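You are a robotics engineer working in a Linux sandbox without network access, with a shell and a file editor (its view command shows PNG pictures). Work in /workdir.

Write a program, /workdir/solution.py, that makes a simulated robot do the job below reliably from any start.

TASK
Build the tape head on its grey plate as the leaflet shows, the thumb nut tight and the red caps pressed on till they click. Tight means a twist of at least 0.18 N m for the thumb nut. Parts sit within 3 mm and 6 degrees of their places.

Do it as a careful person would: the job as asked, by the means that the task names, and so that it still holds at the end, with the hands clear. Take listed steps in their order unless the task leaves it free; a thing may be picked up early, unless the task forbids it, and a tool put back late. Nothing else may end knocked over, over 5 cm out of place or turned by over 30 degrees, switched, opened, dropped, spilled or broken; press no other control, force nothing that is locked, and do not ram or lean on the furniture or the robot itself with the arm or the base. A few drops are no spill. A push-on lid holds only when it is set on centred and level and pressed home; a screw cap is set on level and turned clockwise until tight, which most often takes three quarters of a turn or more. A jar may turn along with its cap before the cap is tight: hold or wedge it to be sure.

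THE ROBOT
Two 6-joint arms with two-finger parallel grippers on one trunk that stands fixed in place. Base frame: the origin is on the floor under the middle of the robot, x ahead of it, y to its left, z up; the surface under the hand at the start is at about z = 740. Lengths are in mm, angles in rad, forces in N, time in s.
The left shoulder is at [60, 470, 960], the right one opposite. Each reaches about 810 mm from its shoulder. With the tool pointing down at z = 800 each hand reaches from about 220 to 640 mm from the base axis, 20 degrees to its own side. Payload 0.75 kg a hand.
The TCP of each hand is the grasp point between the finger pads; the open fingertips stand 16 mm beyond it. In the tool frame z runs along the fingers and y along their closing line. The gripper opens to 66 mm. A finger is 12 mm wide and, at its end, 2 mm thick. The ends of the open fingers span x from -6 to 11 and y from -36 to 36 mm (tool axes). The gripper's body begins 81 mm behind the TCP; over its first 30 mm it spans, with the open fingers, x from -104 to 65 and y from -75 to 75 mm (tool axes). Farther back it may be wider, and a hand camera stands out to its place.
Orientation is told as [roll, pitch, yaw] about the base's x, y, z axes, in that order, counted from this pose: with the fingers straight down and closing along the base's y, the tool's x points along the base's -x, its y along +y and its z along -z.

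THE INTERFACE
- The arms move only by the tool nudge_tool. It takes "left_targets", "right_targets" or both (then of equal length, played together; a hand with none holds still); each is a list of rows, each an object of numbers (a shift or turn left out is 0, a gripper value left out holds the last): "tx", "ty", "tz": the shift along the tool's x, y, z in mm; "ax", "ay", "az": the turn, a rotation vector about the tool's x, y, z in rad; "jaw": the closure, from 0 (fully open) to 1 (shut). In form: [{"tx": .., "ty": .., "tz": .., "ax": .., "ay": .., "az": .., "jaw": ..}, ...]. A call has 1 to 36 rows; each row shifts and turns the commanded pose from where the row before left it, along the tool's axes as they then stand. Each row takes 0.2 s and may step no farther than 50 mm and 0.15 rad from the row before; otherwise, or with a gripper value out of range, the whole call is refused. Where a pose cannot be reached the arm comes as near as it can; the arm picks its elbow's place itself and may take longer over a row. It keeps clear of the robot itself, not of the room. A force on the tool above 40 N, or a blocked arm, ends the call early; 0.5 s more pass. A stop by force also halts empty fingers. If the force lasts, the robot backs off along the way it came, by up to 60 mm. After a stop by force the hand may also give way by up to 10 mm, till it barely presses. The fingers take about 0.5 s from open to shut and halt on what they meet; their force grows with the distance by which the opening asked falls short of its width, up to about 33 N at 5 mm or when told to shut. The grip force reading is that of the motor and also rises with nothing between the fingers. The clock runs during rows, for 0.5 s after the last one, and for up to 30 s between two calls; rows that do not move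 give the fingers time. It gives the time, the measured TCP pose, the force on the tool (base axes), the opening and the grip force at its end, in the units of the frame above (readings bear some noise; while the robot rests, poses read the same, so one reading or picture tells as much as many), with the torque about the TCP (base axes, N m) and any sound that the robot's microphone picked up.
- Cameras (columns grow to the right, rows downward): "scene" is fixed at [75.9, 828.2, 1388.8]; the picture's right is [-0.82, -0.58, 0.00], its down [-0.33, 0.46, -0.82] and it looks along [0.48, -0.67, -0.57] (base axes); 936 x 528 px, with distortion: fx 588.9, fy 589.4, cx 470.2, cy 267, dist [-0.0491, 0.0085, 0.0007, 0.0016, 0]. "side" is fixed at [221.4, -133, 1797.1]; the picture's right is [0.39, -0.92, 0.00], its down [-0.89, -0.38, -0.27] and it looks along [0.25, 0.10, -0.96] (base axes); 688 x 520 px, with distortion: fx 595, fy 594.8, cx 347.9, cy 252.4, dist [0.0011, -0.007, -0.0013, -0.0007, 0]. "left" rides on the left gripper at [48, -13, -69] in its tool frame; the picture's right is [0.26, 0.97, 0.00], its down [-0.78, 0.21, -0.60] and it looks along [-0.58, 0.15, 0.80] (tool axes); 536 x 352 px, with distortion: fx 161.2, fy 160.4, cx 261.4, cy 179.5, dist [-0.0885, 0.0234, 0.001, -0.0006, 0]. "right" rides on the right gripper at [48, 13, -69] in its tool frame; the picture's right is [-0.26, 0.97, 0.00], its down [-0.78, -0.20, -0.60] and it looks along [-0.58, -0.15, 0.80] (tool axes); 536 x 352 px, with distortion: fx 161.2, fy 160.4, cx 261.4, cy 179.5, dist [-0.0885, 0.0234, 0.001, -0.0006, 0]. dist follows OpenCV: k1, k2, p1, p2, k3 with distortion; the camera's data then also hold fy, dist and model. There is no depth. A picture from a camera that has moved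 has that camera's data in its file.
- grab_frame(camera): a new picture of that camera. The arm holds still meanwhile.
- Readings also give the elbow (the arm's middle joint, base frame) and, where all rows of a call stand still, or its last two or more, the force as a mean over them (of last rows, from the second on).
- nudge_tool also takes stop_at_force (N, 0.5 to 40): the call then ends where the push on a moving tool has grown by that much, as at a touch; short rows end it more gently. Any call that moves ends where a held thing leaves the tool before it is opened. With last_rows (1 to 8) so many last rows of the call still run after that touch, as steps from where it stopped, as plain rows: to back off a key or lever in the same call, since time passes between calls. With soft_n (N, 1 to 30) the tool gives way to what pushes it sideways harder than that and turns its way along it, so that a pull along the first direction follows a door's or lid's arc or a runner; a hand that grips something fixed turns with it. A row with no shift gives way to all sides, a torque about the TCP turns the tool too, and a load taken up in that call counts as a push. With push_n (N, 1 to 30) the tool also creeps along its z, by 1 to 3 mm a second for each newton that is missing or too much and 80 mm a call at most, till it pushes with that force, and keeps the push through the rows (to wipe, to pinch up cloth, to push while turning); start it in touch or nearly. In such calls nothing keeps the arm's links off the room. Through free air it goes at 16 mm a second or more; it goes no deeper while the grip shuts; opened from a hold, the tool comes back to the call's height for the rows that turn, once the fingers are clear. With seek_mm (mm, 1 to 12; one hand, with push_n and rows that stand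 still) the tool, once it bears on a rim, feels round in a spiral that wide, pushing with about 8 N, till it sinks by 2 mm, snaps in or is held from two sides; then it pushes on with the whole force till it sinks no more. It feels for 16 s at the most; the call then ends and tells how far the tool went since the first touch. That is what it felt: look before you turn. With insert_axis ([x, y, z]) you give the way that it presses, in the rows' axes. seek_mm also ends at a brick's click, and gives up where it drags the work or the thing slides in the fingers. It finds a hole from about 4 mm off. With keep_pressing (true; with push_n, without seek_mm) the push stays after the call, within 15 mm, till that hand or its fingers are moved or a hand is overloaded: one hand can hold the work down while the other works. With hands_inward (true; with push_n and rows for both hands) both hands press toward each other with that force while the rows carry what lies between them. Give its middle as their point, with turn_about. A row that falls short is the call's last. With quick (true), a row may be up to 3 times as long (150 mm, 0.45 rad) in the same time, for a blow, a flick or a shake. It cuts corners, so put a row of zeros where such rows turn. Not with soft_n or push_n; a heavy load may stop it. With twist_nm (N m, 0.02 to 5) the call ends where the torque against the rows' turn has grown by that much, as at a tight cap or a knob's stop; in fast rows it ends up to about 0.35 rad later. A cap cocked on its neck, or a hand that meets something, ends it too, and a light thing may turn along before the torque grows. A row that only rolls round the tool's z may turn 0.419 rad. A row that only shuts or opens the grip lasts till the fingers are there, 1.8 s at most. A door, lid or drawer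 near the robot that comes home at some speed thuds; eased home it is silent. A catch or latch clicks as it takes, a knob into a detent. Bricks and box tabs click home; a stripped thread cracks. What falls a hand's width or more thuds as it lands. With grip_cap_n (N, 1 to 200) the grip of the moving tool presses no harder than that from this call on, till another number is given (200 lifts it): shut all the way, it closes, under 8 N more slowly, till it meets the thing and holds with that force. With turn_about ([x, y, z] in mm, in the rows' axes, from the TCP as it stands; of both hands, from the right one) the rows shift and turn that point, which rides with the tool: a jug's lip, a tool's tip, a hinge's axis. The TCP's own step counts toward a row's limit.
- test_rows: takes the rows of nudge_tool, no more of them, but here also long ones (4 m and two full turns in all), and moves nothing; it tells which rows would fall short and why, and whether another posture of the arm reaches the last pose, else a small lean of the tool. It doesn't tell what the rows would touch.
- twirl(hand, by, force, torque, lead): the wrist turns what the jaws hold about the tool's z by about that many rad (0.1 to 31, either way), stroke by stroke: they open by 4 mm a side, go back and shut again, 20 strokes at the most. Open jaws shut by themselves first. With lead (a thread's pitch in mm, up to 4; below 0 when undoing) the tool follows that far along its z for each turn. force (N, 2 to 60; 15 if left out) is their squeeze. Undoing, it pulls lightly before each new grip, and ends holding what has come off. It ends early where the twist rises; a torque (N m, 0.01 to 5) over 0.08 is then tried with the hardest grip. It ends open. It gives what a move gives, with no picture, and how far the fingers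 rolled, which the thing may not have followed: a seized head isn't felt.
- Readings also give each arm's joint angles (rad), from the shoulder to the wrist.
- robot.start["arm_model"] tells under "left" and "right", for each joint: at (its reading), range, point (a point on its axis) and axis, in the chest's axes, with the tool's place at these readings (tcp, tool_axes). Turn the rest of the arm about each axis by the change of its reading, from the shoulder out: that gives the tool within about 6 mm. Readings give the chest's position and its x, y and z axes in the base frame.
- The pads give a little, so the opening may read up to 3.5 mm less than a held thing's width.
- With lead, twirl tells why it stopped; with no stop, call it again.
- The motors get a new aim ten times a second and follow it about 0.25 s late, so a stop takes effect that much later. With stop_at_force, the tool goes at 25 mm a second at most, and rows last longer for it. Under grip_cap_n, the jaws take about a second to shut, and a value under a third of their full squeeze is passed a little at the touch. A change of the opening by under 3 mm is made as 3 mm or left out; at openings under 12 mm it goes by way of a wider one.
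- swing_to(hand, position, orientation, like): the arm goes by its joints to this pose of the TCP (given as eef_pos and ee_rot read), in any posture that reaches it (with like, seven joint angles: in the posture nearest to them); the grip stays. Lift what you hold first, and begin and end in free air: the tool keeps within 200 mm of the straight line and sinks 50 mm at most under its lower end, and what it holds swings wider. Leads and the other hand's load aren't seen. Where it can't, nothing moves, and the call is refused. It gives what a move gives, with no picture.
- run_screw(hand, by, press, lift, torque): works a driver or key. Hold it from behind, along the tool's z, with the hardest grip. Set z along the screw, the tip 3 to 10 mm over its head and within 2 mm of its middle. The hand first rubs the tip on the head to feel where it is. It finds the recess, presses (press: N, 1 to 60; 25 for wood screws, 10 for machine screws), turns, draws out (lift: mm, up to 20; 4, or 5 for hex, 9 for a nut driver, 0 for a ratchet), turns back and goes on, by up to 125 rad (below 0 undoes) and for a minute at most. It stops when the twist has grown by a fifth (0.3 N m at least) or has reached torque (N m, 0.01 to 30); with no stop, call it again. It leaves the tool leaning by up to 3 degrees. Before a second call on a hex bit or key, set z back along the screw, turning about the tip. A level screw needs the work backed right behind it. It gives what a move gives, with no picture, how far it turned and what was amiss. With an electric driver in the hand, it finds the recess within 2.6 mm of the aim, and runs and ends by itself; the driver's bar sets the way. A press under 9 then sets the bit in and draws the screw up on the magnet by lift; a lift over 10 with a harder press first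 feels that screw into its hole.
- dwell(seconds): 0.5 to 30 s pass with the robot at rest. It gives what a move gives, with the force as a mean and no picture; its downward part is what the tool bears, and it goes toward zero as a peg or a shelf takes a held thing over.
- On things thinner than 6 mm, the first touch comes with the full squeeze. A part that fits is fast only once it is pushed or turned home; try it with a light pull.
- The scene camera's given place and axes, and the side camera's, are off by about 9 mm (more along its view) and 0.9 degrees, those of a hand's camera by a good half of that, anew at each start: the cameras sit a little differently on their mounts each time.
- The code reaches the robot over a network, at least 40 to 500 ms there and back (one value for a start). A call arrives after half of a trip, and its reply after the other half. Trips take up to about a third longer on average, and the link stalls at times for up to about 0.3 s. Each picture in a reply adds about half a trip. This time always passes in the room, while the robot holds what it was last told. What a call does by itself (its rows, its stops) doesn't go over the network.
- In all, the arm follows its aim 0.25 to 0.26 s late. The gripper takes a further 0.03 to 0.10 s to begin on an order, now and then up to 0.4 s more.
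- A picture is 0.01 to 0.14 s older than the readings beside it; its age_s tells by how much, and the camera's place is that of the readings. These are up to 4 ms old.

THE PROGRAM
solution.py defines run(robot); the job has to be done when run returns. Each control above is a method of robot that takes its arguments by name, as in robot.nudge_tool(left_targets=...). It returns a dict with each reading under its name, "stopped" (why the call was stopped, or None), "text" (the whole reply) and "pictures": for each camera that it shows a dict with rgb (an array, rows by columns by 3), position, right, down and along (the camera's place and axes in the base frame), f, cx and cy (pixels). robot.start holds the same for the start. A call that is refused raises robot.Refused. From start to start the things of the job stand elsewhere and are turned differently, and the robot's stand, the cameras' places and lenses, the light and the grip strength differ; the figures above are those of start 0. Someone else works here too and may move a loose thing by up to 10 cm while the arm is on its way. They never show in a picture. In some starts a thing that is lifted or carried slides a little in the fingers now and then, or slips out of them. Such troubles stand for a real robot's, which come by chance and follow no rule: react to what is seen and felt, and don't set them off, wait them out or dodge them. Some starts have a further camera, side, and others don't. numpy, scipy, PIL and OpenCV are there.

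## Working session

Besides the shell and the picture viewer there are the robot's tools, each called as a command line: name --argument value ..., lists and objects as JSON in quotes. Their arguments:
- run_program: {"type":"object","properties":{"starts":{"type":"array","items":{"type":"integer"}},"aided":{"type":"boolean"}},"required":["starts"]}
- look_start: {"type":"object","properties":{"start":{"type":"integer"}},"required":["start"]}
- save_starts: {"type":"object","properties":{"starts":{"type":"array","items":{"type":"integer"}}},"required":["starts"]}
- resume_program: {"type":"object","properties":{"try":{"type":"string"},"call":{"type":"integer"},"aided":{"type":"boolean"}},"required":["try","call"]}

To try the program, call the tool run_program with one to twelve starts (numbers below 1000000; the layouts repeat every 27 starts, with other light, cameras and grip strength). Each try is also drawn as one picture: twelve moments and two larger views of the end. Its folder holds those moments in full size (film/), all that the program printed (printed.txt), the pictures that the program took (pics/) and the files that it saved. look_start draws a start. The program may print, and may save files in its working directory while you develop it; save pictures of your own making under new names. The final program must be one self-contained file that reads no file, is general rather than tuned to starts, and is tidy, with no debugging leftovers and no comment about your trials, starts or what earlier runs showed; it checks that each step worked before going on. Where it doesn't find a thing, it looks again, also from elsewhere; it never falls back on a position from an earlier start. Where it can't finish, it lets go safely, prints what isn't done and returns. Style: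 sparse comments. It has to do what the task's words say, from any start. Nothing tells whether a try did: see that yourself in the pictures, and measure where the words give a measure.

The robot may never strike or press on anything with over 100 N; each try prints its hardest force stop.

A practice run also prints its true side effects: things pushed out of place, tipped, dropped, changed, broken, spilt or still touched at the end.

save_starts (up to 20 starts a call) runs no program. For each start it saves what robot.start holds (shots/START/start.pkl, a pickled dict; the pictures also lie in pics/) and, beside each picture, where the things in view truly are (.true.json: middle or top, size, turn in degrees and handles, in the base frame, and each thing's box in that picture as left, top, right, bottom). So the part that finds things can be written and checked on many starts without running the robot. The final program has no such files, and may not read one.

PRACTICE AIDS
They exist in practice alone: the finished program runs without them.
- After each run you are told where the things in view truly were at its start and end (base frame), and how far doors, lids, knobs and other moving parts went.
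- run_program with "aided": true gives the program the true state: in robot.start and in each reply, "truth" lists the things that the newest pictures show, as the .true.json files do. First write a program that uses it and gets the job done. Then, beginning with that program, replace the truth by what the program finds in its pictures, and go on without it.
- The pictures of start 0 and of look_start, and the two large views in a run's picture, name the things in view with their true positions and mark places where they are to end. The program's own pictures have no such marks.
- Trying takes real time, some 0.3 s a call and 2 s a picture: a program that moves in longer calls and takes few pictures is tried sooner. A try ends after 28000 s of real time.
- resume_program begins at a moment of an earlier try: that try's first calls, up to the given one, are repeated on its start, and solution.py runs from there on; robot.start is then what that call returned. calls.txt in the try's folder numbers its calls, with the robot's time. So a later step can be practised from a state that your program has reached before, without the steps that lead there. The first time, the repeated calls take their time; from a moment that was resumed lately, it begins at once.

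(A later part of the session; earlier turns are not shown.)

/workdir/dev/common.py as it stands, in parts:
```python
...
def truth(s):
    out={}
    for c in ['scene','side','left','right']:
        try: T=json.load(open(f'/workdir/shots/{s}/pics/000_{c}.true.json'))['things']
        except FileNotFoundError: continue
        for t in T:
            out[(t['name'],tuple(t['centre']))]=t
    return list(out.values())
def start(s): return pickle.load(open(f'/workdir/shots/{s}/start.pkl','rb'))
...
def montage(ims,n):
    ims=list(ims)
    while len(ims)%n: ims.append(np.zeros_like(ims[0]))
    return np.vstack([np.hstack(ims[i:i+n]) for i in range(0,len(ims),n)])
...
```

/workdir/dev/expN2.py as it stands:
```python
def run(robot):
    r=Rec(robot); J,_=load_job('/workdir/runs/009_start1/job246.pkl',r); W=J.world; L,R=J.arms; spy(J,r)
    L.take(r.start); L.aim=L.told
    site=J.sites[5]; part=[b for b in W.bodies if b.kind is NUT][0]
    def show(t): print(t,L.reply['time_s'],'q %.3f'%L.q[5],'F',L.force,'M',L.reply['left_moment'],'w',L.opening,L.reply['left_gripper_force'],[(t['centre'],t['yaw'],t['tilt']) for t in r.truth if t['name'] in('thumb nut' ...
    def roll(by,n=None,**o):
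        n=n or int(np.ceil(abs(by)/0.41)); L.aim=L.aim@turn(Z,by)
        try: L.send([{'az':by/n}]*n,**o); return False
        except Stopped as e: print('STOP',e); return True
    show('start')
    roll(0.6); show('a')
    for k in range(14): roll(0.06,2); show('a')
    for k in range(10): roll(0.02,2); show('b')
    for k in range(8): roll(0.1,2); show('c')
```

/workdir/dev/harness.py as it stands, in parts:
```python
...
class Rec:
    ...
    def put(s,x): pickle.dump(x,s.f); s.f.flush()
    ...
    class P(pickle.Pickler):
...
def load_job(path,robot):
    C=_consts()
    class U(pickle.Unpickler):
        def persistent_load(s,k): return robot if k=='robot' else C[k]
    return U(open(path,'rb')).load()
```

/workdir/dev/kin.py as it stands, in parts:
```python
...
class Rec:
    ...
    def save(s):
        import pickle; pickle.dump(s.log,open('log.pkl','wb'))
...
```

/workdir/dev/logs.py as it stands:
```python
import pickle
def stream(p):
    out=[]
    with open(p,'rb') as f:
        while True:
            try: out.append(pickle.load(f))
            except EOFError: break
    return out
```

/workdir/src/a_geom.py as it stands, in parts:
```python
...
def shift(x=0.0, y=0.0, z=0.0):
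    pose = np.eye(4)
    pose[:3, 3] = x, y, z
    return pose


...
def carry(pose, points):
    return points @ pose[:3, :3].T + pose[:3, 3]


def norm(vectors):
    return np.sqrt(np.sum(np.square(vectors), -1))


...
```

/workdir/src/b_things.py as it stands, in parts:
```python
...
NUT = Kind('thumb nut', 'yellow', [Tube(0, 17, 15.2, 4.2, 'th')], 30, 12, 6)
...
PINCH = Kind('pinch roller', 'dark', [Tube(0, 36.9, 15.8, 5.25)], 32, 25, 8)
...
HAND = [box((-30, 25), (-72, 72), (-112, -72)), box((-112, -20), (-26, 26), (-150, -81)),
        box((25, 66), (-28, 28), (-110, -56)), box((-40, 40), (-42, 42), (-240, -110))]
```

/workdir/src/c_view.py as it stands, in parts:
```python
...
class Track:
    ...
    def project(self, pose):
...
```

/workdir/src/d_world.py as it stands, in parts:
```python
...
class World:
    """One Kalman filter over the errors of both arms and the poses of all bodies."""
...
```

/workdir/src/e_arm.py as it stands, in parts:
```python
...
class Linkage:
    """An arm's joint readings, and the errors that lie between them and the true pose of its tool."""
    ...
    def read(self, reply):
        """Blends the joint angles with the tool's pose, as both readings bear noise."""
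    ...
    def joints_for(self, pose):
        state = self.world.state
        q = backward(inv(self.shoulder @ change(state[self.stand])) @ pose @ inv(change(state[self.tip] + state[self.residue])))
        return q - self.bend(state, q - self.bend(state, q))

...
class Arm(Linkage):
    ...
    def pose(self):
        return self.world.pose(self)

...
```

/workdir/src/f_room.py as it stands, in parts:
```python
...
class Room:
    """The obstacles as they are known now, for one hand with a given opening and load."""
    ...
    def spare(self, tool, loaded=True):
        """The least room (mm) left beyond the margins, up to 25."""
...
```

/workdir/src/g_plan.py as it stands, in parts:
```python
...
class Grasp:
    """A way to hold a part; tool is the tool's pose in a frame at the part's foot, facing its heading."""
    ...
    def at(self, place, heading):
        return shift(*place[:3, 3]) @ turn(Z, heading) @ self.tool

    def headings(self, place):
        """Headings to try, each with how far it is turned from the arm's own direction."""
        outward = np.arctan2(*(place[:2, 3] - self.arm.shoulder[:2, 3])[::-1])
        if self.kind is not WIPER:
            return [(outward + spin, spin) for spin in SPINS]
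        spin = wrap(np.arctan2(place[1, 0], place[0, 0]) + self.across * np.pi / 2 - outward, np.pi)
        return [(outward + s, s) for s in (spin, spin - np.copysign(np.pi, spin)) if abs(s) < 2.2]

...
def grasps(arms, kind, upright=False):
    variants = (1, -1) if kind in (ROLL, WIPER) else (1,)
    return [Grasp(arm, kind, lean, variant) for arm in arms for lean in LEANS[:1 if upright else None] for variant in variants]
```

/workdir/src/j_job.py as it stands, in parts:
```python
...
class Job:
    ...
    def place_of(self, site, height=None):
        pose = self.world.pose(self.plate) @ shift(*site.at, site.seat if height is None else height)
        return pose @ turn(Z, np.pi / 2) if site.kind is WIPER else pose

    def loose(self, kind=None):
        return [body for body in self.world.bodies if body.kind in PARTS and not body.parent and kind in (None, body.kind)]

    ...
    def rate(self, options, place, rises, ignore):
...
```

resume_program --try "011_start1" --call 304 --aided true

```text
start 1: the program ran to its end; ended at 628 s after 33 calls; force stops 0; side effects: none; picture: runs/012_start1/film.png
truly, at the start (base frame, mm): brake ring middle [421.0, 449.0, 745.0], turned -81.0 degrees; reel hub middle [337.0, 329.0, 757.0], turned 18.0 degrees; amber tape roll middle [585.0, 400.0, 755.0], turned 135.0 degrees; clamp disc middle [545.0, -284.0, 748.0], turned -162.0 degrees; spacer sleeve middle [414.0, -250.0, 746.0], turned -86.0 degrees; guide roller middle [300.0, -172.0, 759.0], turned 141.0 degrees; pinch roller middle [641.0, -206.0, 759.0], turned -102.0 degrees; guide roller middle [381.0, -296.0, 759.0], turned 91.0 degrees; felt wiper middle [405.0, -134.0, 763.0], turned 61.0 degrees; thumb nut middle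 [634.0, -291.0, 748.0], turned 90.0 degrees; retaining cap middle [398.0, -197.0, 747.0], turned -82.0 degrees; retaining cap middle [496.0, -116.0, 747.0], turned -145.0 degrees; retaining cap middle [554.0, -161.0, 747.0], turned -21.0 degrees; tape head plate middle [435.0, 78.0, 789.0], turned -90.0 degrees; leaflet middle [611.0, 78.0, 883.0], turned -90.0 degrees; red plug middle [219.0, -434.0, 746.0], turned -90.0 degrees
truly, at the end (base frame, mm): reel hub middle [435.0, 138.0, 781.0], turned 3.0 degrees; amber tape roll middle [436.0, 139.0, 783.0], turned 66.0 degrees; clamp disc middle [435.0, 138.0, 806.0], turned -177.0 degrees; spacer sleeve middle [435.0, 138.0, 820.0], turned -32.0 degrees; guide roller middle [300.0, -172.0, 759.0], turned 141.0 degrees; pinch roller middle [641.0, -206.0, 759.0], turned -102.0 degrees; guide roller middle [381.0, -296.0, 759.0], turned 91.0 degrees; felt wiper middle [405.0, -134.0, 763.0], turned 61.0 degrees; thumb nut middle [435.0, 138.0, 834.0], turned 129.0 degrees; retaining cap middle [398.0, -197.0, 747.0], turned -82.0 degrees; retaining cap middle [496.0, -116.0, 747.0], turned -145.0 degrees; retaining cap middle [554.0, -161.0, 747.0], turned -21.0 degrees; tape head plate middle [435.0, 78.0, 789.0], turned -90.0 degrees; leaflet middle [611.0, 78.0, 883.0], turned -90.0 degrees; red plug middle [219.0, -434.0, 746.0], turned -90.0 degrees; red plug middle [219.0, -466.0, 746.0], turned -90.0 degrees
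([435.0, 138.0, 834.0], 128.0, 0), ([435.0, 78.0, 789.0], -90.0, 0)]
b 607.4 q 0.695 F [0.9 0.6 1. ] M [-0.07, -0.24, 0.03] w 28.3 24.2 [([435.0, 138.0, 834.0], 128.0, 0), ([435.0, 78.0, 789.0], -90.0, 0)]
b 608.8 q 0.709 F [0.1 0.5 0.5] M [0.0, -0.2, 0.09] w 28.3 23.8 [([435.0, 138.0, 834.0], 128.0, 0), ([435.0, 78.0, 789.0], -90.0, 0)]
b 610.1 q 0.728 F [ 7.  -5.8  5.2] M [0.23, 0.29, 0.17] w 28.3 24.1 [([435.0, 138.0, 834.0], 128.0, 0), ([435.0, 78.0, 789.0], -90.0, 0)]
b 611.4 q 0.747 F [-4.1  4.3  0. ] M [-0.07, -0.24, 0.06] w 28.3 24.1 [([435.0, 138.0, 834.0], 128.0, 0), ([435.0, 78.0, 789.0], -90.0, 0)]
b 612.7 q 0.764 F [ 3.9 -1.9  3.2] M [0.23, 0.3, 0.19] w 28.0 24.6 [([435.0, 138.0, 834.0], 128.0, 0), ([435.0, 78.0, 789.0], -90.0, 0)]
b 614.0 q 0.789 F [-2.9  2.9  0.2] M [-0.09, -0.25, 0.09] w 28.0 23.6 [([435.0, 138.0, 834.0], 128.0, 0), ([435.0, 78.0, 789.0], -90.0, 0)]
b 615.4 q 0.803 F [ 3.4 -2.   1.8] M [0.19, 0.22, 0.23] w 28.0 24.3 [([435.0, 138.0, 834.0], 128.0, 0), ([435.0, 78.0, 789.0], -90.0, 0)]
b 616.7 q 0.817 F [-0.5  0.7  1.9] M [0.05, 0.13, 0.25] w 28.0 24.1 [([435.0, 138.0, 834.0], 128.0, 0), ([435.0, 78.0, 789.0], -90.0, 0)]
c 618.0 q 0.908 F [-0.9  2.1  1.2] M [0.08, 0.18, 0.32] w 28.0 24.0 [([435.0, 138.0, 834.0], 128.0, 0), ([435.0, 78.0, 789.0], -90.0, 0)]
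c 619.4 q 1.044 F [2.  1.6 1. ] M [0.2, 0.34, 0.01] w 25.9 24.2 [([435.0, 138.0, 834.0], 127.0, 0), ([435.0, 78.0, 789.0], -90.0, 0)]
c 620.7 q 1.136 F [-4.   6.5 -0.4] M [0.17, 0.09, 0.01] w 24.8 23.5 [([435.0, 138.0, 834.0], 127.0, 0), ([435.0, 78.0, 789.0], -90.0, 0)]
c 622.0 q 1.248 F [-3.   6.1  0.8] M [0.19, 0.29, -0.02] w 23.4 24.1 [([435.0, 138.0, 834.0], 127.0, 0), ([435.0, 78.0, 789.0], -90.0, 0)]
c 623.4 q 1.340 F [ 3.2  1.2 -0.1] M [0.24, 0.25, 0.0] w 21.3 23.7 [([435.0, 138.0, 834.0], 128.0, 0), ([435.0, 78.0, 789.0], -90.0, 0)]
c 624.7 q 1.438 F [-1.5  5.2 -0.2] M [0.36, 0.1, -0.01] w 19.9 23.5 [([435.0, 138.0, 834.0], 128.0, 0), ([435.0, 78.0, 789.0], -90.0, 0)]
c 626.0 q 1.543 F [ 1.1  5.3 -8.1] M [0.16, 0.23, -0.01] w 17.1 23.6 [([435.0, 138.0, 834.0], 128.0, 0), ([435.0, 78.0, 789.0], -90.0, 0)]
   <33 nudge_tool> stopped in row 2 (left hand): the held thing left the tool; the commanded pose is now the measured one
STOP stopped in row 2 (left hand): the held thing left the tool; the commanded pose is now the measured one
c 628.1 q 1.635 F [ 1.6 -1.5  1.3] M [0.11, 0.16, 0.0] w 0.0 19.0 [([435.0, 138.0, 834.0], 129.0, 0), ([435.0, 78.0, 789.0], -90.0, 0)]
```

```bash
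cd /workdir; cut -c1-200 runs/012_start1/printed.txt
```

```text
start 583.4 q -0.808 F [-2.1  2.7 -0.9] M [-0.23, -0.1, 0.05] w 28.3 23.9 [([435.0, 138.0, 835.0], -163.0, 0), ([435.0, 78.0, 789.0], -90.0, 0)]
a 584.7 q -0.218 F [ 2.  -1.9 -0.6] M [-0.21, 0.06, 0.13] w 28.3 23.9 [([435.0, 138.0, 834.0], 163.0, 0), ([435.0, 78.0, 789.0], -90.0, 0)]
a 586.0 q -0.154 F [ 3.3 -3.1 -0.3] M [-0.19, 0.08, 0.19] w 28.3 24.2 [([435.0, 138.0, 834.0], 160.0, 0), ([435.0, 78.0, 789.0], -90.0, 0)]
a 587.4 q -0.096 F [ 2.  -2.6 -0.8] M [-0.31, -0.06, 0.2] w 28.3 23.8 [([435.0, 138.0, 834.0], 156.0, 0), ([435.0, 78.0, 789.0], -90.0, 0)]
a 588.7 q -0.037 F [ 0.4 -1.4  0.3] M [-0.19, 0.13, 0.22] w 28.3 24.2 [([435.0, 138.0, 834.0], 154.0, 0), ([435.0, 78.0, 789.0], -90.0, 0)]
a 590.0 q 0.019 F [-2.   0.4 -0.6] M [-0.39, -0.11, 0.18] w 28.3 24.2 [([435.0, 138.0, 834.0], 150.0, 0), ([435.0, 78.0, 789.0], -90.0, 0)]
a 591.4 q 0.075 F [ 0.2 -0.5 -0.3] M [-0.31, -0.13, 0.21] w 28.3 24.0 [([435.0, 138.0, 834.0], 147.0, 0), ([435.0, 78.0, 789.0], -90.0, 0)]
a 592.8 q 0.134 F [-0.8 -0.4  0.4] M [-0.32, -0.15, 0.24] w 28.3 23.9 [([435.0, 138.0, 834.0], 144.0, 0), ([435.0, 78.0, 789.0], -90.0, 0)]
a 594.1 q 0.188 F [ 3.5 -3.3 -0.9] M [-0.31, -0.17, 0.25] w 28.3 23.3 [([435.0, 138.0, 834.0], 142.0, 0), ([435.0, 78.0, 789.0], -90.0, 0)]
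a 595.4 q 0.253 F [-4.   2.6  0.7] M [-0.33, -0.18, 0.31] w 28.3 24.4 [([435.0, 138.0, 834.0], 139.0, 0), ([435.0, 78.0, 789.0], -90.0, 0)]
a 596.8 q 0.307 F [ 3.1 -4.3  0.1] M [0.15, 0.04, 0.3] w 28.3 23.9 [([435.0, 138.0, 834.0], 136.0, 0), ([435.0, 78.0, 789.0], -90.0, 0)]
a 598.1 q 0.365 F [ 1.  -2.  -0.6] M [0.08, -0.01, 0.31] w 28.3 23.8 [([435.0, 138.0, 834.0], 134.0, 0), ([435.0, 78.0, 789.0], -90.0, 0)]
a 599.4 q 0.428 F [ 2.  -2.5  0.4] M [0.13, 0.03, 0.33] w 28.3 24.1 [([435.0, 138.0, 834.0], 131.0, 0), ([435.0, 78.0, 789.0], -90.0, 0)]
a 600.7 q 0.492 F [-3.8  3.2  0.3] M [-0.3, -0.17, 0.3] w 28.7 23.8 [([435.0, 138.0, 834.0], 130.0, 0), ([435.0, 78.0, 789.0], -90.0, 0)]
a 602.1 q 0.545 F [ 4.9 -5.3  2.8] M [0.12, 0.3, 0.37] w 28.7 24.1 [([435.0, 138.0, 834.0], 129.0, 0), ([435.0, 78.0, 789.0], -90.0, 0)]
a 603.4 q 0.604 F [ 0.  -1.   2.2] M [-0.09, 0.04, 0.33] w 29.0 23.6 [([435.0, 138.0, 834.0], 129.0, 0), ([435.0, 78.0, 789.0], -90.0, 0)]
b 604.8 q 0.634 F [ 0.2 -0.3  0.8] M [-0.05, 0.14, 0.31] w 29.0 23.8 [([435.0, 138.0, 834.0], 129.0, 0), ([435.0, 78.0, 789.0], -90.0, 0)]
b 606.1 q 0.660 F [ 1.1 -1.5  0.8] M [0.07, -0.09, 0.16] w 28.7 23.9 [([435.0, 138.0, 834.0], 128.0, 0), ([435.0, 78.0, 789.0], -90.0, 0)]
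b 607.4 q 0.695 F [0.9 0.6 1. ] M [-0.07, -0.24, 0.03] w 28.3 24.2 [([435.0, 138.0, 834.0], 128.0, 0), ([435.0, 78.0, 789.0], -90.0, 0)]
b 608.8 q 0.709 F [0.1 0.5 0.5] M [0.0, -0.2, 0.09] w 28.3 23.8 [([435.0, 138.0, 834.0], 128.0, 0), ([435.0, 78.0, 789.0], -90.0, 0)]
b 610.1 q 0.728 F [ 7.  -5.8  5.2] M [0.23, 0.29, 0.17] w 28.3 24.1 [([435.0, 138.0, 834.0], 128.0, 0), ([435.0, 78.0, 789.0], -90.0, 0)]
b 611.4 q 0.747 F [-4.1  4.3  0. ] M [-0.07, -0.24, 0.06] w 28.3 24.1 [([435.0, 138.0, 834.0], 128.0, 0), ([435.0, 78.0, 789.0], -90.0, 0)]
b 612.7 q 0.764 F [ 3.9 -1.9  3.2] M [0.23, 0.3, 0.19] w 28.0 24.6 [([435.0, 138.0, 834.0], 128.0, 0), ([435.0, 78.0, 789.0], -90.0, 0)]
b 614.0 q 0.789 F [-2.9  2.9  0.2] M [-0.09, -0.25, 0.09] w 28.0 23.6 [([435.0, 138.0, 834.0], 128.0, 0), ([435.0, 78.0, 789.0], -90.0, 0)]
b 615.4 q 0.803 F [ 3.4 -2.   1.8] M [0.19, 0.22, 0.23] w 28.0 24.3 [([435.0, 138.0, 834.0], 128.0, 0), ([435.0, 78.0, 789.0], -90.0, 0)]
b 616.7 q 0.817 F [-0.5  0.7  1.9] M [0.05, 0.13, 0.25] w 28.0 24.1 [([435.0, 138.0, 834.0], 128.0, 0), ([435.0, 78.0, 789.0], -90.0, 0)]
c 618.0 q 0.908 F [-0.9  2.1  1.2] M [0.08, 0.18, 0.32] w 28.0 24.0 [([435.0, 138.0, 834.0], 128.0, 0), ([435.0, 78.0, 789.0], -90.0, 0)]
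c 619.4 q 1.044 F [2.  1.6 1. ] M [0.2, 0.34, 0.01] w 25.9 24.2 [([435.0, 138.0, 834.0], 127.0, 0), ([435.0, 78.0, 789.0], -90.0, 0)]
c 620.7 q 1.136 F [-4.   6.5 -0.4] M [0.17, 0.09, 0.01] w 24.8 23.5 [([435.0, 138.0, 834.0], 127.0, 0), ([435.0, 78.0, 789.0], -90.0, 0)]
c 622.0 q 1.248 F [-3.   6.1  0.8] M [0.19, 0.29, -0.02] w 23.4 24.1 [([435.0, 138.0, 834.0], 127.0, 0), ([435.0, 78.0, 789.0], -90.0, 0)]
c 623.4 q 1.340 F [ 3.2  1.2 -0.1] M [0.24, 0.25, 0.0] w 21.3 23.7 [([435.0, 138.0, 834.0], 128.0, 0), ([435.0, 78.0, 789.0], -90.0, 0)]
c 624.7 q 1.438 F [-1.5  5.2 -0.2] M [0.36, 0.1, -0.01] w 19.9 23.5 [([435.0, 138.0, 834.0], 128.0, 0), ([435.0, 78.0, 789.0], -90.0, 0)]
c 626.0 q 1.543 F [ 1.1  5.3 -8.1] M [0.16, 0.23, -0.01] w 17.1 23.6 [([435.0, 138.0, 834.0], 128.0, 0), ([435.0, 78.0, 789.0], -90.0, 0)]
   <33 nudge_tool> stopped in row 2 (left hand): the held thing left the tool; the commanded pose is now the measured one
STOP stopped in row 2 (left hand): the held thing left the tool; the commanded pose is now the measured one
c 628.1 q 1.635 F [ 1.6 -1.5  1.3] M [0.11, 0.16, 0.0] w 0.0 19.0 [([435.0, 138.0, 834.0], 129.0, 0), ([435.0, 78.0, 789.0], -90.0, 0)]
```

```bash
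cd /workdir; cat > dev/lib.py <<'E'
import glob,sys,os
os.environ.setdefault('OPENBLAS_NUM_THREADS','1')
exec(compile(''.join(open(f).read() for f in sorted(glob.glob('/workdir/src/[a-y]_*.py'))+['/workdir/dev/harness.py']),'src','exec'))
import common as C
from logs import stream
E
cd dev; cat > t15.py <<'E'
from lib import *
J,_=load_job('/workdir/runs/009_start1/job246.pkl',None); W=J.world
nut=[b for b in W.bodies if b.kind is NUT][0]; W.put(nut,J.place_of(J.sites[5]),np.full(6,.1),J.plate); J.sites[5].part=nut
for site in J.sites[6:]:
    part=J.loose(site.kind)[0]; kind=site.kind
    options=grasps(J.arms,kind); lift=site.entry-site.seat
    picks=dict(J.rate(options,W.pose(part),(0,45),[part]))
    ends=dict(J.rate(options,J.place_of(site),(0,lift/2+5,lift+20),[part]))
    print(kind.name,W.pose(part)[:2,3],site.at)
    print('  picks',[(g.arm.name[0],g.lean,round(c,1),round(h,1)) for g,(c,h) in picks.items()])
    print('  ends',[(g.arm.name[0],g.lean,round(c,1),round(h,1)) for g,(c,h) in ends.items()])
    W.put(part,J.place_of(site),np.full(6,.1),J.plate); site.part=part
E
time python3 t15.py
```

```text
pinch roller [ 641.38 -206.01] (-36.0, -52.0)
  picks []
  ends [('l', 0.0, np.float64(0.3), np.float64(-0.9)), ('l', 0.15, np.float64(0.0), np.float64(-0.9)), ('l', 0.3, np.float64(0.1), np.float64(-0.6)), ('l', 0.45, np.float64(0.4), np.float64(-0.3)), ('l', 0.6, np.float64(0.7), np.float64(-0.3)), ('l', 0.75, 0.9, np.float64(0.0)), ('l', 0.9, np.float64(1.1), np.float64(0.0)), ('r', 0.15, np.float64(0.7), np.float64(1.0)), ('r', 0.3, np.float64(0.1), np.float64(1.0)), ('r', 0.45, np.float64(0.1), np.float64(1.0)), ('r', 0.6, np.float64(0.4), np.float64(0.4)), ('r', 0.75, np.float64(0.6), np.float64(0.4)), ('r', 0.9, np.float64(0.8), np.float64(0.4))]
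guide roller [ 300.74 -172.8 ] (42.0, -28.0)
  picks [('l', 0.6, np.float64(0.6), np.float64(-1.2)), ('l', 0.75, np.float64(0.9), np.float64(-0.9)), ('l', 0.9, np.float64(1.5), np.float64(-0.6)), ('r', 0.0, 0.0, np.float64(0.9)), ('r', 0.15, np.float64(0.2), np.float64(0.9)), ('r', 0.3, np.float64(0.6), np.float64(1.5)), ('r', 0.45, np.float64(0.7), np.float64(1.8)), ('r', 0.6, np.float64(0.7), np.float64(1.5)), ('r', 0.75, np.float64(0.6), np.float64(1.5)), ('r', 0.9, np.float64(1.3), np.float64(1.5))]
  ends [('l', 0.15, np.float64(1.8), np.float64(-0.5)), ('l', 0.3, np.float64(1.0), np.float64(-0.5)), ('l', 0.45, np.float64(2.2), np.float64(-0.5)), ('r', 0.45, np.float64(1.6), np.float64(0.9)), ('r', 0.6, np.float64(2.0), np.float64(0.9))]
guide roller [ 381.1  -295.83] (36.0, -98.0)
  picks [('r', 0.0, 0.0, np.float64(0.5)), ('r', 0.15, np.float64(0.2), np.float64(0.5)), ('r', 0.3, np.float64(0.7), np.float64(1.1)), ('r', 0.45, np.float64(0.7), np.float64(1.4)), ('r', 0.6, np.float64(0.7), np.float64(1.1)), ('r', 0.75, np.float64(0.6), np.float64(1.1)), ('r', 0.9, np.float64(1.6), np.float64(1.4))]
  ends [('l', 0.3, np.float64(1.1), np.float64(-0.9)), ('l', 0.45, np.float64(0.8), np.float64(-1.2)), ('l', 0.6, np.float64(2.4), np.float64(-1.2)), ('r', 0.15, np.float64(1.2), np.float64(0.8)), ('r', 0.3, np.float64(0.1), np.float64(0.8)), ('r', 0.45, np.float64(0.1), np.float64(0.8)), ('r', 0.6, np.float64(0.4), np.float64(1.4)), ('r', 0.75, np.float64(0.6), np.float64(1.4)), ('r', 0.9, np.float64(2.1), np.float64(1.4))]
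red cap [ 397.95 -196.96] (-36.0, -52.0)
  picks [('r', 0.0, np.float64(0.0), np.float64(0.7)), ('r', 0.15, np.float64(0.1), np.float64(0.7)), ('r', 0.3, np.float64(0.5), np.float64(1.3)), ('r', 0.45, np.float64(0.7), np.float64(1.6)), ('r', 0.6, np.float64(0.8), np.float64(1.6)), ('r', 0.75, np.float64(1.6), np.float64(1.3))]
  ends [('l', 0.0, np.float64(1.1), np.float64(-0.9)), ('l', 0.15, np.float64(1.0), np.float64(-0.9)), ('l', 0.3, np.float64(1.1), np.float64(-0.9)), ('l', 0.45, np.float64(1.3), np.float64(-0.6)), ('l', 0.6, np.float64(1.7), np.float64(-0.3)), ('l', 0.75, np.float64(1.9), np.float64(-0.3)), ('l', 0.9, np.float64(2.0), np.float64(-0.3)), ('r', 0.15, np.float64(1.6), np.float64(1.0)), ('r', 0.3, np.float64(1.1), np.float64(1.0)), ('r', 0.45, np.float64(1.1), np.float64(1.0)), ('r', 0.6, np.float64(1.6), np.float64(1.6)), ('r', 0.75, np.float64(1.8), np.float64(1.6)), ('r', 0.9, np.float64(2.0), np.float64(0.4))]
red cap [ 496.68 -116.59] (42.0, -28.0)
  picks [('r', 0.3, np.float64(0.8), np.float64(1.0)), ('r', 0.45, np.float64(0.6), np.float64(1.0)), ('r', 0.6, np.float64(0.7), np.float64(1.3)), ('r', 0.75, np.float64(1.7), np.float64(1.3))]
  ends [('l', 0.15, np.float64(1.2), np.float64(-0.8)), ('l', 0.3, np.float64(1.0), np.float64(-0.5)), ('l', 0.45, np.float64(1.1), np.float64(-0.5)), ('l', 0.6, np.float64(1.3), np.float64(-0.2)), ('r', 0.45, np.float64(1.7), np.float64(0.9)), ('r', 0.6, np.float64(1.2), np.float64(0.9)), ('r', 0.75, np.float64(1.6), np.float64(1.2))]
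red cap [ 554.19 -160.77] (36.0, -98.0)
  picks [('r', 0.6, np.float64(3.0), np.float64(1.9)), ('r', 0.75, np.float64(1.6), np.float64(1.2))]
  ends [('l', 0.3, np.float64(1.7), np.float64(-0.9)), ('l', 0.45, np.float64(1.1), np.float64(-0.9)), ('l', 0.6, np.float64(1.3), np.float64(-1.2)), ('l', 0.75, np.float64(2.1), np.float64(0.1)), ('l', 0.9, np.float64(2.6), np.float64(0.1)), ('r', 0.15, np.float64(2.0), np.float64(0.8)), ('r', 0.3, np.float64(1.1), np.float64(0.8)), ('r', 0.45, np.float64(1.0), np.float64(0.8)), ('r', 0.6, np.float64(1.3), np.float64(0.2)), ('r', 0.75, np.float64(1.5), np.float64(1.4)), ('r', 0.9, np.float64(1.7), np.float64(0.2))]
felt wiper [ 405.03 -134.25] (-40.0, -104.0)
  picks [('l', 0.9, np.float64(1.0), np.float64(-0.5)), ('r', 0.0, np.float64(0.1), np.float64(1.1)), ('r', 0.0, np.float64(1.0), np.float64(-0.5)), ('r', 0.15, np.float64(0.0), np.float64(1.1)), ('r', 0.15, np.float64(1.0), np.float64(-0.5)), ('r', 0.3, np.float64(0.2), np.float64(1.1)), ('r', 0.3, np.float64(1.0), np.float64(-0.5)), ('r', 0.45, np.float64(1.1), np.float64(-0.5)), ('r', 0.6, np.float64(1.2), np.float64(-0.5)), ('r', 0.75, np.float64(1.4), np.float64(-0.5)), ('r', 0.9, np.float64(0.9), np.float64(1.1)), ('r', 0.9, np.float64(1.6), np.float64(-0.5))]
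  ends [('l', 0.15, np.float64(1.1), np.float64(-1.6)), ('l', 0.15, np.float64(1.9), np.float64(0.0)), ('l', 0.3, np.float64(0.5), np.float64(-1.6)), ('l', 0.3, np.float64(1.3), np.float64(0.0)), ('l', 0.45, np.float64(1.2), np.float64(-1.6)), ('l', 0.45, np.float64(1.1), np.float64(0.0)), ('l', 0.6, np.float64(1.0), np.float64(0.0)), ('l', 0.75, np.float64(1.2), np.float64(0.0)), ('l', 0.9, np.float64(1.3), np.float64(0.0)), ('r', 0.0, np.float64(0.5), np.float64(1.6)), ('r', 0.0, np.float64(1.1), np.float64(0.0)), ('r', 0.15, np.float64(0.3), np.float64(1.6)), ('r', 0.15, np.float64(0.9), np.float64(0.0)), ('r', 0.3, np.float64(0.3), np.float64(1.6)), ('r', 0.3, np.float64(0.9), np.float64(0.0)), ('r', 0.45, np.float64(0.4), np.float64(1.6)), ('r', 0.45, np.float64(0.9), np.float64(0.0)), ('r', 0.6, np.float64(0.6), np.float64(1.6)), ('r', 0.6, np.float64(1.0), np.float64(0.0)), ('r', 0.75, np.float64(0.8), np.float64(1.6)), ('r', 0.75, np.float64(1.1), np.float64(0.0)), ('r', 0.9, np.float64(0.9), np.float64(1.6)), ('r', 0.9, np.float64(1.3), np.float64(0.0))]
real	0m3.704s
user	0m3.385s
sys	0m0.147s
```

```bash
cd /workdir/dev; cat > t16.py <<'E'
from lib import *
J,_=load_job('/workdir/runs/009_start1/job246.pkl',None); W=J.world
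part=J.loose(PINCH)[0]; place=W.pose(part); arm=J.arms[1]
for lean in (0.45,.6,.75,.9,1.05,1.2):
    g=Grasp(arm,PINCH,lean,1); room=Room(J,arm,g.opening,ignore=[part])
    print('lean',lean)
    for h,spin in sorted(g.headings(place)):
        tools=[shift(z=r)@g.at(place,h) for r in (0,45)]
        q=arm.joints_for(tools[0]); wall=J.wall-carry(tools[0],room.corners)[:,0].max()
        print('  h %.2f'%h,q,'spare',[round(room.spare(t),1) for t in tools],'wall %.0f'%wall)
E
python3 t16.py | sed 's/np.float64//g'
```

```text
lean 0.45
  h -1.27 [ 0.54  1.58  0.   -0.39  1.69  1.81] spare [(-47.4), (-50.0)] wall -25
  h -0.87 [ 0.54  1.58  0.   -0.4   1.51  1.45] spare [(-39.4), (-39.4)] wall -19
  h -0.52 [ 0.53  1.37  0.43 -0.38  1.17  1.21] spare [(-46.7), (-46.7)] wall -27
  h -0.17 [ 0.49  1.23  0.71 -0.31  0.89  0.87] spare [(-45.8), (-45.8)] wall -26
  h 0.13 [ 0.45  1.18  0.82 -0.17  0.75  0.47] spare [(-45.1), (-45.1)] wall -25
  h 0.43 [ 0.4   1.16  0.85  0.06  0.7  -0.01] spare [(-47.3), (-47.3)] wall -27
  h 0.73 [ 0.36  1.18  0.81  0.28  0.76 -0.49] spare [(-43.4), (-43.4)] wall -23
  h 1.03 [ 0.32  1.24  0.69  0.42  0.91 -0.88] spare [(-36.9), (-36.9)] wall -17
  h 1.38 [ 0.28  1.38  0.4   0.48  1.19 -1.21] spare [(-47.9), (-47.9)] wall -28
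  h 1.73 [ 0.27  1.58  0.    0.49  1.52 -1.46] spare [(-60.8), (-60.8)] wall -41
  h 2.13 [ 0.27  1.58  0.    0.48  1.69 -1.81] spare [(-89.0), (-89.0)] wall -69
lean 0.6
  h -1.27 [ 0.58  1.6   0.   -0.53  1.72  1.84] spare [(-48.0), (-50.0)] wall -22
  h -0.87 [ 0.59  1.6   0.   -0.55  1.5   1.51] spare [(-42.0), (-31.1)] wall -6
  h -0.52 [ 0.57  1.32  0.59 -0.58  1.05  1.38] spare [(-29.3), (-29.3)] wall -9
  h -0.17 [ 0.52  1.17  0.88 -0.56  0.72  1.11] spare [(-26.0), (-26.0)] wall -6
  h 0.13 [ 0.47  1.11  1.01 -0.38  0.51  0.68] spare [(-25.1), (-25.1)] wall -5
  h 0.43 [ 0.4   1.09  1.05  0.06  0.42 -0.02] spare [(-29.0), (-29.0)] wall -9
  h 0.73 [ 0.34  1.12  1.    0.49  0.52 -0.71] spare [(-28.4), (-28.4)] wall -8
  h 1.03 [ 0.29  1.18  0.87  0.66  0.73 -1.11] spare [(-30.2), (-30.2)] wall -10
  h 1.38 [ 0.24  1.33  0.57  0.67  1.07 -1.38] spare [(-45.4), (-45.4)] wall -25
  h 1.73 [ 0.23  1.6   0.    0.65  1.51 -1.52] spare [(-62.9), (-62.9)] wall -43
  h 2.13 [ 0.23  1.6   0.    0.62  1.73 -1.84] spare [(-104.4), (-104.4)] wall -84
lean 0.75
  h -1.27 [ 0.61  1.63  0.   -0.67  1.76  1.86] spare [(-47.6), (-48.7)] wall -18
  h -0.87 [ 0.63  1.64  0.   -0.7   1.5   1.58] spare [(-40.7), (-30.2)] wall 6
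  h -0.52 [ 0.61  1.3   0.69 -0.79  1.    1.57] spare [(-19.8), (-24.5)] wall 9
  h -0.17 [ 0.55  1.15  1.01 -0.9   0.62  1.44] spare [(-21.6), (-20.0)] wall 15
  h 0.13 [ 0.49  1.08  1.15 -0.87  0.33  1.18] spare [(-4.2), (-4.2)] wall 16
  h 0.43 [ 0.4   1.06  1.19  0.1   0.16 -0.05] spare [(-9.8), (-9.8)] wall 10
  h 0.73 [ 0.32  1.09  1.14  0.98  0.35 -1.19] spare [(-12.7), (-12.7)] wall 7
  h 1.03 [ 0.25  1.15  1.    0.99  0.64 -1.44] spare [(-23.8), (-23.8)] wall -4
  h 1.38 [ 0.2   1.31  0.67  0.88  1.02 -1.57] spare [(-43.0), (-43.0)] wall -23
  h 1.73 [ 0.19  1.64  0.    0.8   1.51 -1.58] spare [(-64.8), (-64.8)] wall -45
  h 2.13 [ 0.2   1.63  0.    0.76  1.77 -1.86] spare [(-117.9), (-117.9)] wall -98
lean 0.9
  h -1.27 [ 0.64  1.66  0.   -0.8   1.8   1.88] spare [(-50.0), (-51.3)] wall -15
  h -0.87 [ 0.66  1.67  0.   -0.86  1.5   1.64] spare [(-37.2), (-29.0)] wall 11
  h -0.52 [ 0.64  1.31  0.75 -1.01  1.    1.77] spare [(-19.8), (-28.0)] wall 20
  h -0.17 [ 0.58  1.15  1.09 -1.28  0.61  1.83] spare [(-22.8), (-20.0)] wall 28
  h 0.13 [ 0.5   1.08  1.25 -1.69  0.32  1.99] spare [(-2.3), (-3.4)] wall 30
  h 0.43 [ 0.4   1.06  1.3   3.12  0.13 -3.08] spare [(2.7), (9.8)] wall 22
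  h 0.73 [ 0.31  1.08  1.24  1.75  0.33 -1.97] spare [(2.7), (3.5)] wall 16
  h 1.03 [ 0.23  1.16  1.08  1.36  0.63 -1.82] spare [(-17.8), (-17.8)] wall 2
  h 1.38 [ 0.17  1.32  0.73  1.1   1.01 -1.76] spare [(-40.7), (-40.7)] wall -21
  h 1.73 [ 0.15  1.67  0.    0.95  1.52 -1.64] spare [(-66.3), (-66.3)] wall -46
  h 2.13 [ 0.17  1.66  0.    0.89  1.81 -1.88] spare [(-129.0), (-129.0)] wall -109
lean 1.05
  h -1.27 [ 0.67  1.7   0.   -0.93  1.85  1.89] spare [(-50.8), (-49.1)] wall -12
  h -0.87 [ 0.69  1.71  0.   -1.01  1.52  1.7 ] spare [(-37.5), (-30.2)] wall 14
  h -0.52 [ 0.67  1.35  0.77 -1.21  1.04  1.94] spare [(-20.1), (-30.3)] wall 20
  h -0.17 [ 0.61  1.18  1.15 -1.61  0.68  2.15] spare [(-24.1), (-20.0)] wall 28
  h 0.13 [ 0.52  1.11  1.32 -2.2   0.46  2.51] spare [(-10.7), (-2.6)] wall 29
  h 0.43 [ 0.4   1.08  1.37  3.17  0.38 -3.12] spare [(-10.7), (11.9)] wall 22
  h 0.73 [ 0.29  1.11  1.31  2.26  0.47 -2.48] spare [(-10.7), (6.3)] wall 16
  h 1.03 [ 0.2   1.18  1.14  1.68  0.7  -2.14] spare [(-12.3), (-12.3)] wall 6
  h 1.38 [ 0.14  1.36  0.75  1.29  1.05 -1.92] spare [(-38.7), (-38.7)] wall -19
  h 1.73 [ 0.12  1.71  0.    1.1   1.53 -1.7 ] spare [(-67.4), (-67.4)] wall -47
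  h 2.13 [ 0.14  1.7   0.    1.03  1.86 -1.89] spare [(-137.5), (-137.5)] wall -117
lean 1.2
  h -1.27 [ 0.69  1.74  0.   -1.07  1.89  1.89] spare [(-46.0), (-51.9)] wall -9
  h -0.87 [ 0.71  1.76  0.   -1.15  1.54  1.76] spare [(-37.7), (-28.4)] wall 14
  h -0.52 [ 0.69  1.4   0.77 -1.38  1.11  2.07] spare [(-30.2), (-31.9)] wall 20
  h -0.17 [ 0.63  1.23  1.17 -1.84  0.81  2.38] spare [(-25.0), (-16.9)] wall 28
  h 0.13 [ 0.53  1.15  1.35 -2.42  0.66  2.73] spare [(-23.5), (3.2)] wall 29
  h 0.43 [ 0.4   1.13  1.41  3.17  0.61 -3.13] spare [(-23.5), (11.9)] wall 22
  h 0.73 [ 0.28  1.16  1.35  2.48  0.66 -2.71] spare [(-23.5), (6.3)] wall 16
  h 1.03 [ 0.18  1.23  1.16  1.91  0.82 -2.36] spare [(-23.5), (-7.3)] wall 9
  h 1.38 [ 0.12  1.41  0.75  1.46  1.12 -2.06] spare [(-36.8), (-36.8)] wall -17
  h 1.73 [ 0.1   1.76  0.    1.24  1.56 -1.76] spare [(-68.1), (-68.1)] wall -48
  h 2.13 [ 0.13  1.74  0.    1.16  1.9  -1.89] spare [(-143.2), (-143.2)] wall -123
```

```bash
cd /workdir/dev; cat > t17.py <<'E'
import common as C, numpy as np
rows=[]
for s in range(27):
    T=C.truth(s); P=[t for t in T if t['name']=='tape head plate'][0]['centre']
    L=[t for t in T if t['name']=='leaflet' and 0<t['centre'][1]<250]
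    names=['brake ring','reel hub','amber tape roll','clamp disc','spacer sleeve','thumb nut','pinch roller','guide roller','retaining cap','felt wiper']
    out=f'{s:2d} P{P[0]:.0f},{P[1]:.0f} L{L[0]["centre"][0]-P[0]:.0f},{L[0]["centre"][1]-P[1]:.0f},{L[0]["yaw"]:.0f} ' if L else f'{s} {P}'
    for n in names:
        out+=' '+n.split()[-1][:4]+':'+'/'.join(f'{t["centre"][0]-P[0]:.0f},{t["centre"][1]-P[1]:.0f}' for t in T if t['name']==n)
    print(out, 'side' in C.start(s)['pictures'])
E
python3 t17.py
```

```text
Traceback (most recent call last):
  File "/workdir/dev/t17.py", line 4, in <module>
    T=C.truth(s); P=[t for t in T if t['name']=='tape head plate'][0]['centre']
                    ~~~~~~~~~~~~~~~~~~~~~~~~~~~~~~~~~~~~~~~~~~~~~~^^^
IndexError: list index out of range
```

```bash
cd /workdir/dev; python3 - <<'E'
import re
s=open('t17.py').read()
s=s.replace("T=C.truth(s);","T=[t for k in (s,s+27) if k<40 for t in C.truth(k)]; T=list({(t['name'],round(t['centre'][0]/9),round(t['centre'][1]/9)):t for t in T}.values())\n    if not any(t['name']=='tape head plate' for t in T): print(s,'no plate',len(T)); continue\n   ")
open('t17.py','w').write(s)
E
python3 t17.py
```

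```text
0 [535.0, 78.0, 789.0] ring:26,190 hub:-98,246 roll:51,419 disc:149,-297 slee:66,-414 nut:-59,-321 roll:-4,-226 roll:36,-171/-50,-172 cap:-133,43/-119,-127/120,-379 wipe:-59,-269 True
 1 P435,78 L176,0,-90  ring:-14,371 hub:-98,251 roll:150,322 disc:110,-362 slee:-21,-328 nut:199,-369 roll:206,-284 roll:-135,-250/-54,-374 cap:-37,-275/61,-194/119,-239 wipe:-30,-212 True
2 [535.0, 78.0, 789.0] ring:-47,388 hub:-88,256 roll:88,334 disc:179,-288 slee:-7,-403 nut:63,-314 roll:-145,-114 roll:-177,-287/102,-403 cap:51,-197/-130,-242/4,-243 wipe:-65,-231 True
 3 P485,128 L162,-49,-89  ring:-127,364 hub:3,320 roll:190,263 disc:147,-368 slee:-25,-194 nut:-56,-250 roll:-77,-188 roll:-140,-304/-127,-374 cap:-109,53/13,-396/-143,-94 wipe:45,-226 True
 4 P435,78 L176,0,-90  ring:-42,378 hub:-66,230 roll:102,312 disc:87,-344 slee:-46,-266 nut:31,-175 roll:-46,-178 roll:-112,-224/-110,-334 cap:-148,120/-37,-325/74,-250 wipe:-121,38 True
 5 P435,78 L169,18,-88  ring:207,287 hub:-1,400 roll:-55,213 disc:157,-355 slee:128,-270 nut:-6,-244 roll:-63,-165 roll:-145,-218/-48,-348 cap:-108,-334/37,-385/-104,-50 wipe:86,-259 True
 6 P435,78 L159,2,-90  ring:-123,415 hub:-69,281 roll:98,313 disc:160,-303 slee:-109,-340 nut:-26,-201 roll:-41,-361 roll:-122,103/55,-313 cap:-43,-309/-97,-140/-167,-313 wipe:-152,-92 True
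 7 P435,78 L168,-8,-88  ring:-88,366 hub:-40,252 roll:121,331 disc:65,-300 slee:-94,-157 nut:170,-387 roll:-120,-332 roll:-87,-215/-61,-299 cap:-130,-103/-34,-239/9,-214 wipe:-42,-166 True
 8 P435,78 L176,0,-90  ring:26,311 hub:-121,240 roll:159,340 disc:137,-338 slee:33,-300 nut:-121,-112 roll:-86,-210 roll:-122,52/-126,-344 cap:-61,-156/-8,-203/-44,-284 wipe:101,-259 True
 9 P435,78 L156,5,-90  ring:-102,252 hub:-94,428 roll:158,333 disc:120,-337 slee:-82,-372 nut:10,-213 roll:-87,-182/-87,-181 roll:-116,-114/-33,-352 cap:-143,76/-39,-257/39,-351 wipe:122,-424 True
10 P435,78 L157,8,-90  ring:145,277 hub:-70,248 roll:131,400 disc:-12,-300 slee:86,-333 nut:-13,-437 roll:-130,-23 roll:-84,-403/-111,-321 cap:-92,-193/19,-164/178,-394 wipe:-26,-203 True
11 no plate 16
12 P435,78 L167,-39,-91  ring:-104,392 hub:-53,246 roll:125,288 disc:122,-364 slee:7,-423 nut:13,-184 roll:-119,-292 roll:-127,-49/-96,-359 cap:-105,-111/-145,-194/-95,-197 wipe:-2,-225 True
13 P485,78 L169,8,-89  ring:-115,363 hub:-69,216 roll:137,388 disc:182,-341 slee:22,-308 nut:-119,-264 roll:-120,-52 roll:67,-291/-102,-327 cap:-118,5/-10,-362/-82,-180 wipe:203,-247 True
14 P435,78 L176,0,-90  ring:-89,366 hub:-57,240 roll:174,345 disc:107,-400 slee:-27,-338 nut:-55,-192 roll:-114,-188 roll:-2,-249/-123,38 cap:84,-295/211,-327/-67,-270 wipe:-141,-309 True
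15 P435,78 L175,12,-90  ring:38,197 hub:-87,235 roll:109,310 disc:36,-343 slee:36,-169 nut:-111,-240 roll:-117,-175 roll:39,-236/-108,-124 cap:-162,49/-126,-60/213,-335 wipe:-132,-360 True
16 [435.0, 78.0, 789.0] ring:-101,396 hub:-79,230 roll:102,353 disc:162,-296 slee:51,-172 nut:61,-313 roll:-104,-186 roll:-130,-294/-40,-219 cap:-122,25/-110,-107/67,-415 wipe:-10,-299 True
17 P435,78 L178,9,-89  ring:34,201 hub:-104,240 roll:115,443 disc:182,-352 slee:-6,-249 nut:-84,-397 roll:55,-329 roll:-134,-20/45,-402 cap:-129,75/182,-247/-74,-240 wipe:-150,-162 True
18 P485,78 L168,-4,-87  ring:-139,373 hub:-81,227 roll:96,338 disc:170,-373 slee:32,-202 nut:-144,-212 roll:-122,-338 roll:-61,-285/-112,-37 cap:47,-258/-137,-81/-65,-371 wipe:-37,-230 True
19 P435,78 L167,8,-90  ring:-94,369 hub:-52,240 roll:147,367 disc:112,-346 slee:-38,-351 nut:207,-408 roll:-133,71 roll:-108,-196/-123,-8 cap:-60,-261/-148,-57/-106,-397 wipe:-95,-333 True
20 no plate 16
21 P435,78 L163,-20,-91  ring:-124,97 hub:-49,236 roll:137,357 disc:138,-313 slee:19,-329 nut:83,-419 roll:-17,-199 roll:-83,-373/-127,-241 cap:-147,-164/-119,37/-140,-9 wipe:146,-409 True
22 P485,78 L168,7,-93  ring:-90,371 hub:-81,228 roll:150,356 disc:154,-349 slee:-119,-310 nut:-56,-354 roll:20,-317 roll:12,-177/49,-224 cap:-125,-34/-3,-370/-107,-199 wipe:-56,-205 True
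23 [435.0, 78.0, 789.0] ring:-115,379 hub:-53,231 roll:117,344 disc:173,-404 slee:-35,-334 nut:-46,-227 roll:-114,-284 roll:-105,71/-146,-112 cap:-100,-176/-93,-232/70,-338 wipe:13,-189 True
24 P485,178 L169,8,-90  ring:30,234 hub:-87,251 roll:143,360 disc:119,-364 slee:-53,-169 nut:19,-353 roll:-69,-261 roll:-153,-267/-49,-365 cap:-96,-368/-120,-180/-110,11 wipe:-122,138 True
25 P435,78 L176,0,-90  ring:91,270 hub:-101,302 roll:98,389 disc:151,-322 slee:-118,49 nut:51,-411 roll:24,-233 roll:-134,-72/-31,-366 cap:-22,-205/-90,-169/16,-169 wipe:-133,-125 True
26 P485,128 L173,-28,-90  ring:-84,432 hub:-29,310 roll:179,280 disc:32,-336 slee:124,-298 nut:-144,-394 roll:-124,-325 roll:-43,-190/-64,-409 cap:166,-349/-122,-234/-169,-299 wipe:-64,-251 True
```

```bash
cd /workdir/dev; cat > t18.py <<'E'
from lib import *
ims=[]
for s in (1,2,3,5,7,8):
    S=C.start(s); W=World()
    for cam in ('scene','side'):
        p=S['pictures'][cam]; 
        for hand in ('left','right'):
            a=Linkage(W,hand); a.read(S); T=shift(z=740)@W.pose(a)
            c=C.project(p,carry(T,np.array([[0,0,-100.]])))[0]
            d=norm(T[:3,3]-p['position']); half=190*p['f']/d
            h,w=p['rgb'].shape[:2]
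            if not(half*.7<c[0]<w-half*.7 and half*.7<c[1]<h-half*.7): continue
            k=220/half; M=np.array([[k,0,220-k*c[0]],[0,k,220-k*c[1]]])
            im=cv2.warpAffine(np.uint8(255*(p['rgb']/255.)**.6),M,(440,440),flags=cv2.INTER_CUBIC)
            for b,col in zip(HAND+a.wedges,[(255,0,0),(0,255,0),(0,128,255),(255,255,0),(255,0,255),(255,0,255)]):
                u=C.project(p,carry(T,b.skin))*k+M[:,2]
                cv2.polylines(im,[cv2.convexHull(u.astype(np.int32))],True,col,1)
            ims.append(im)
print(len(ims)); C.save('a',C.montage(ims[:12],4))
E
python3 t18.py
```

```text
21
```

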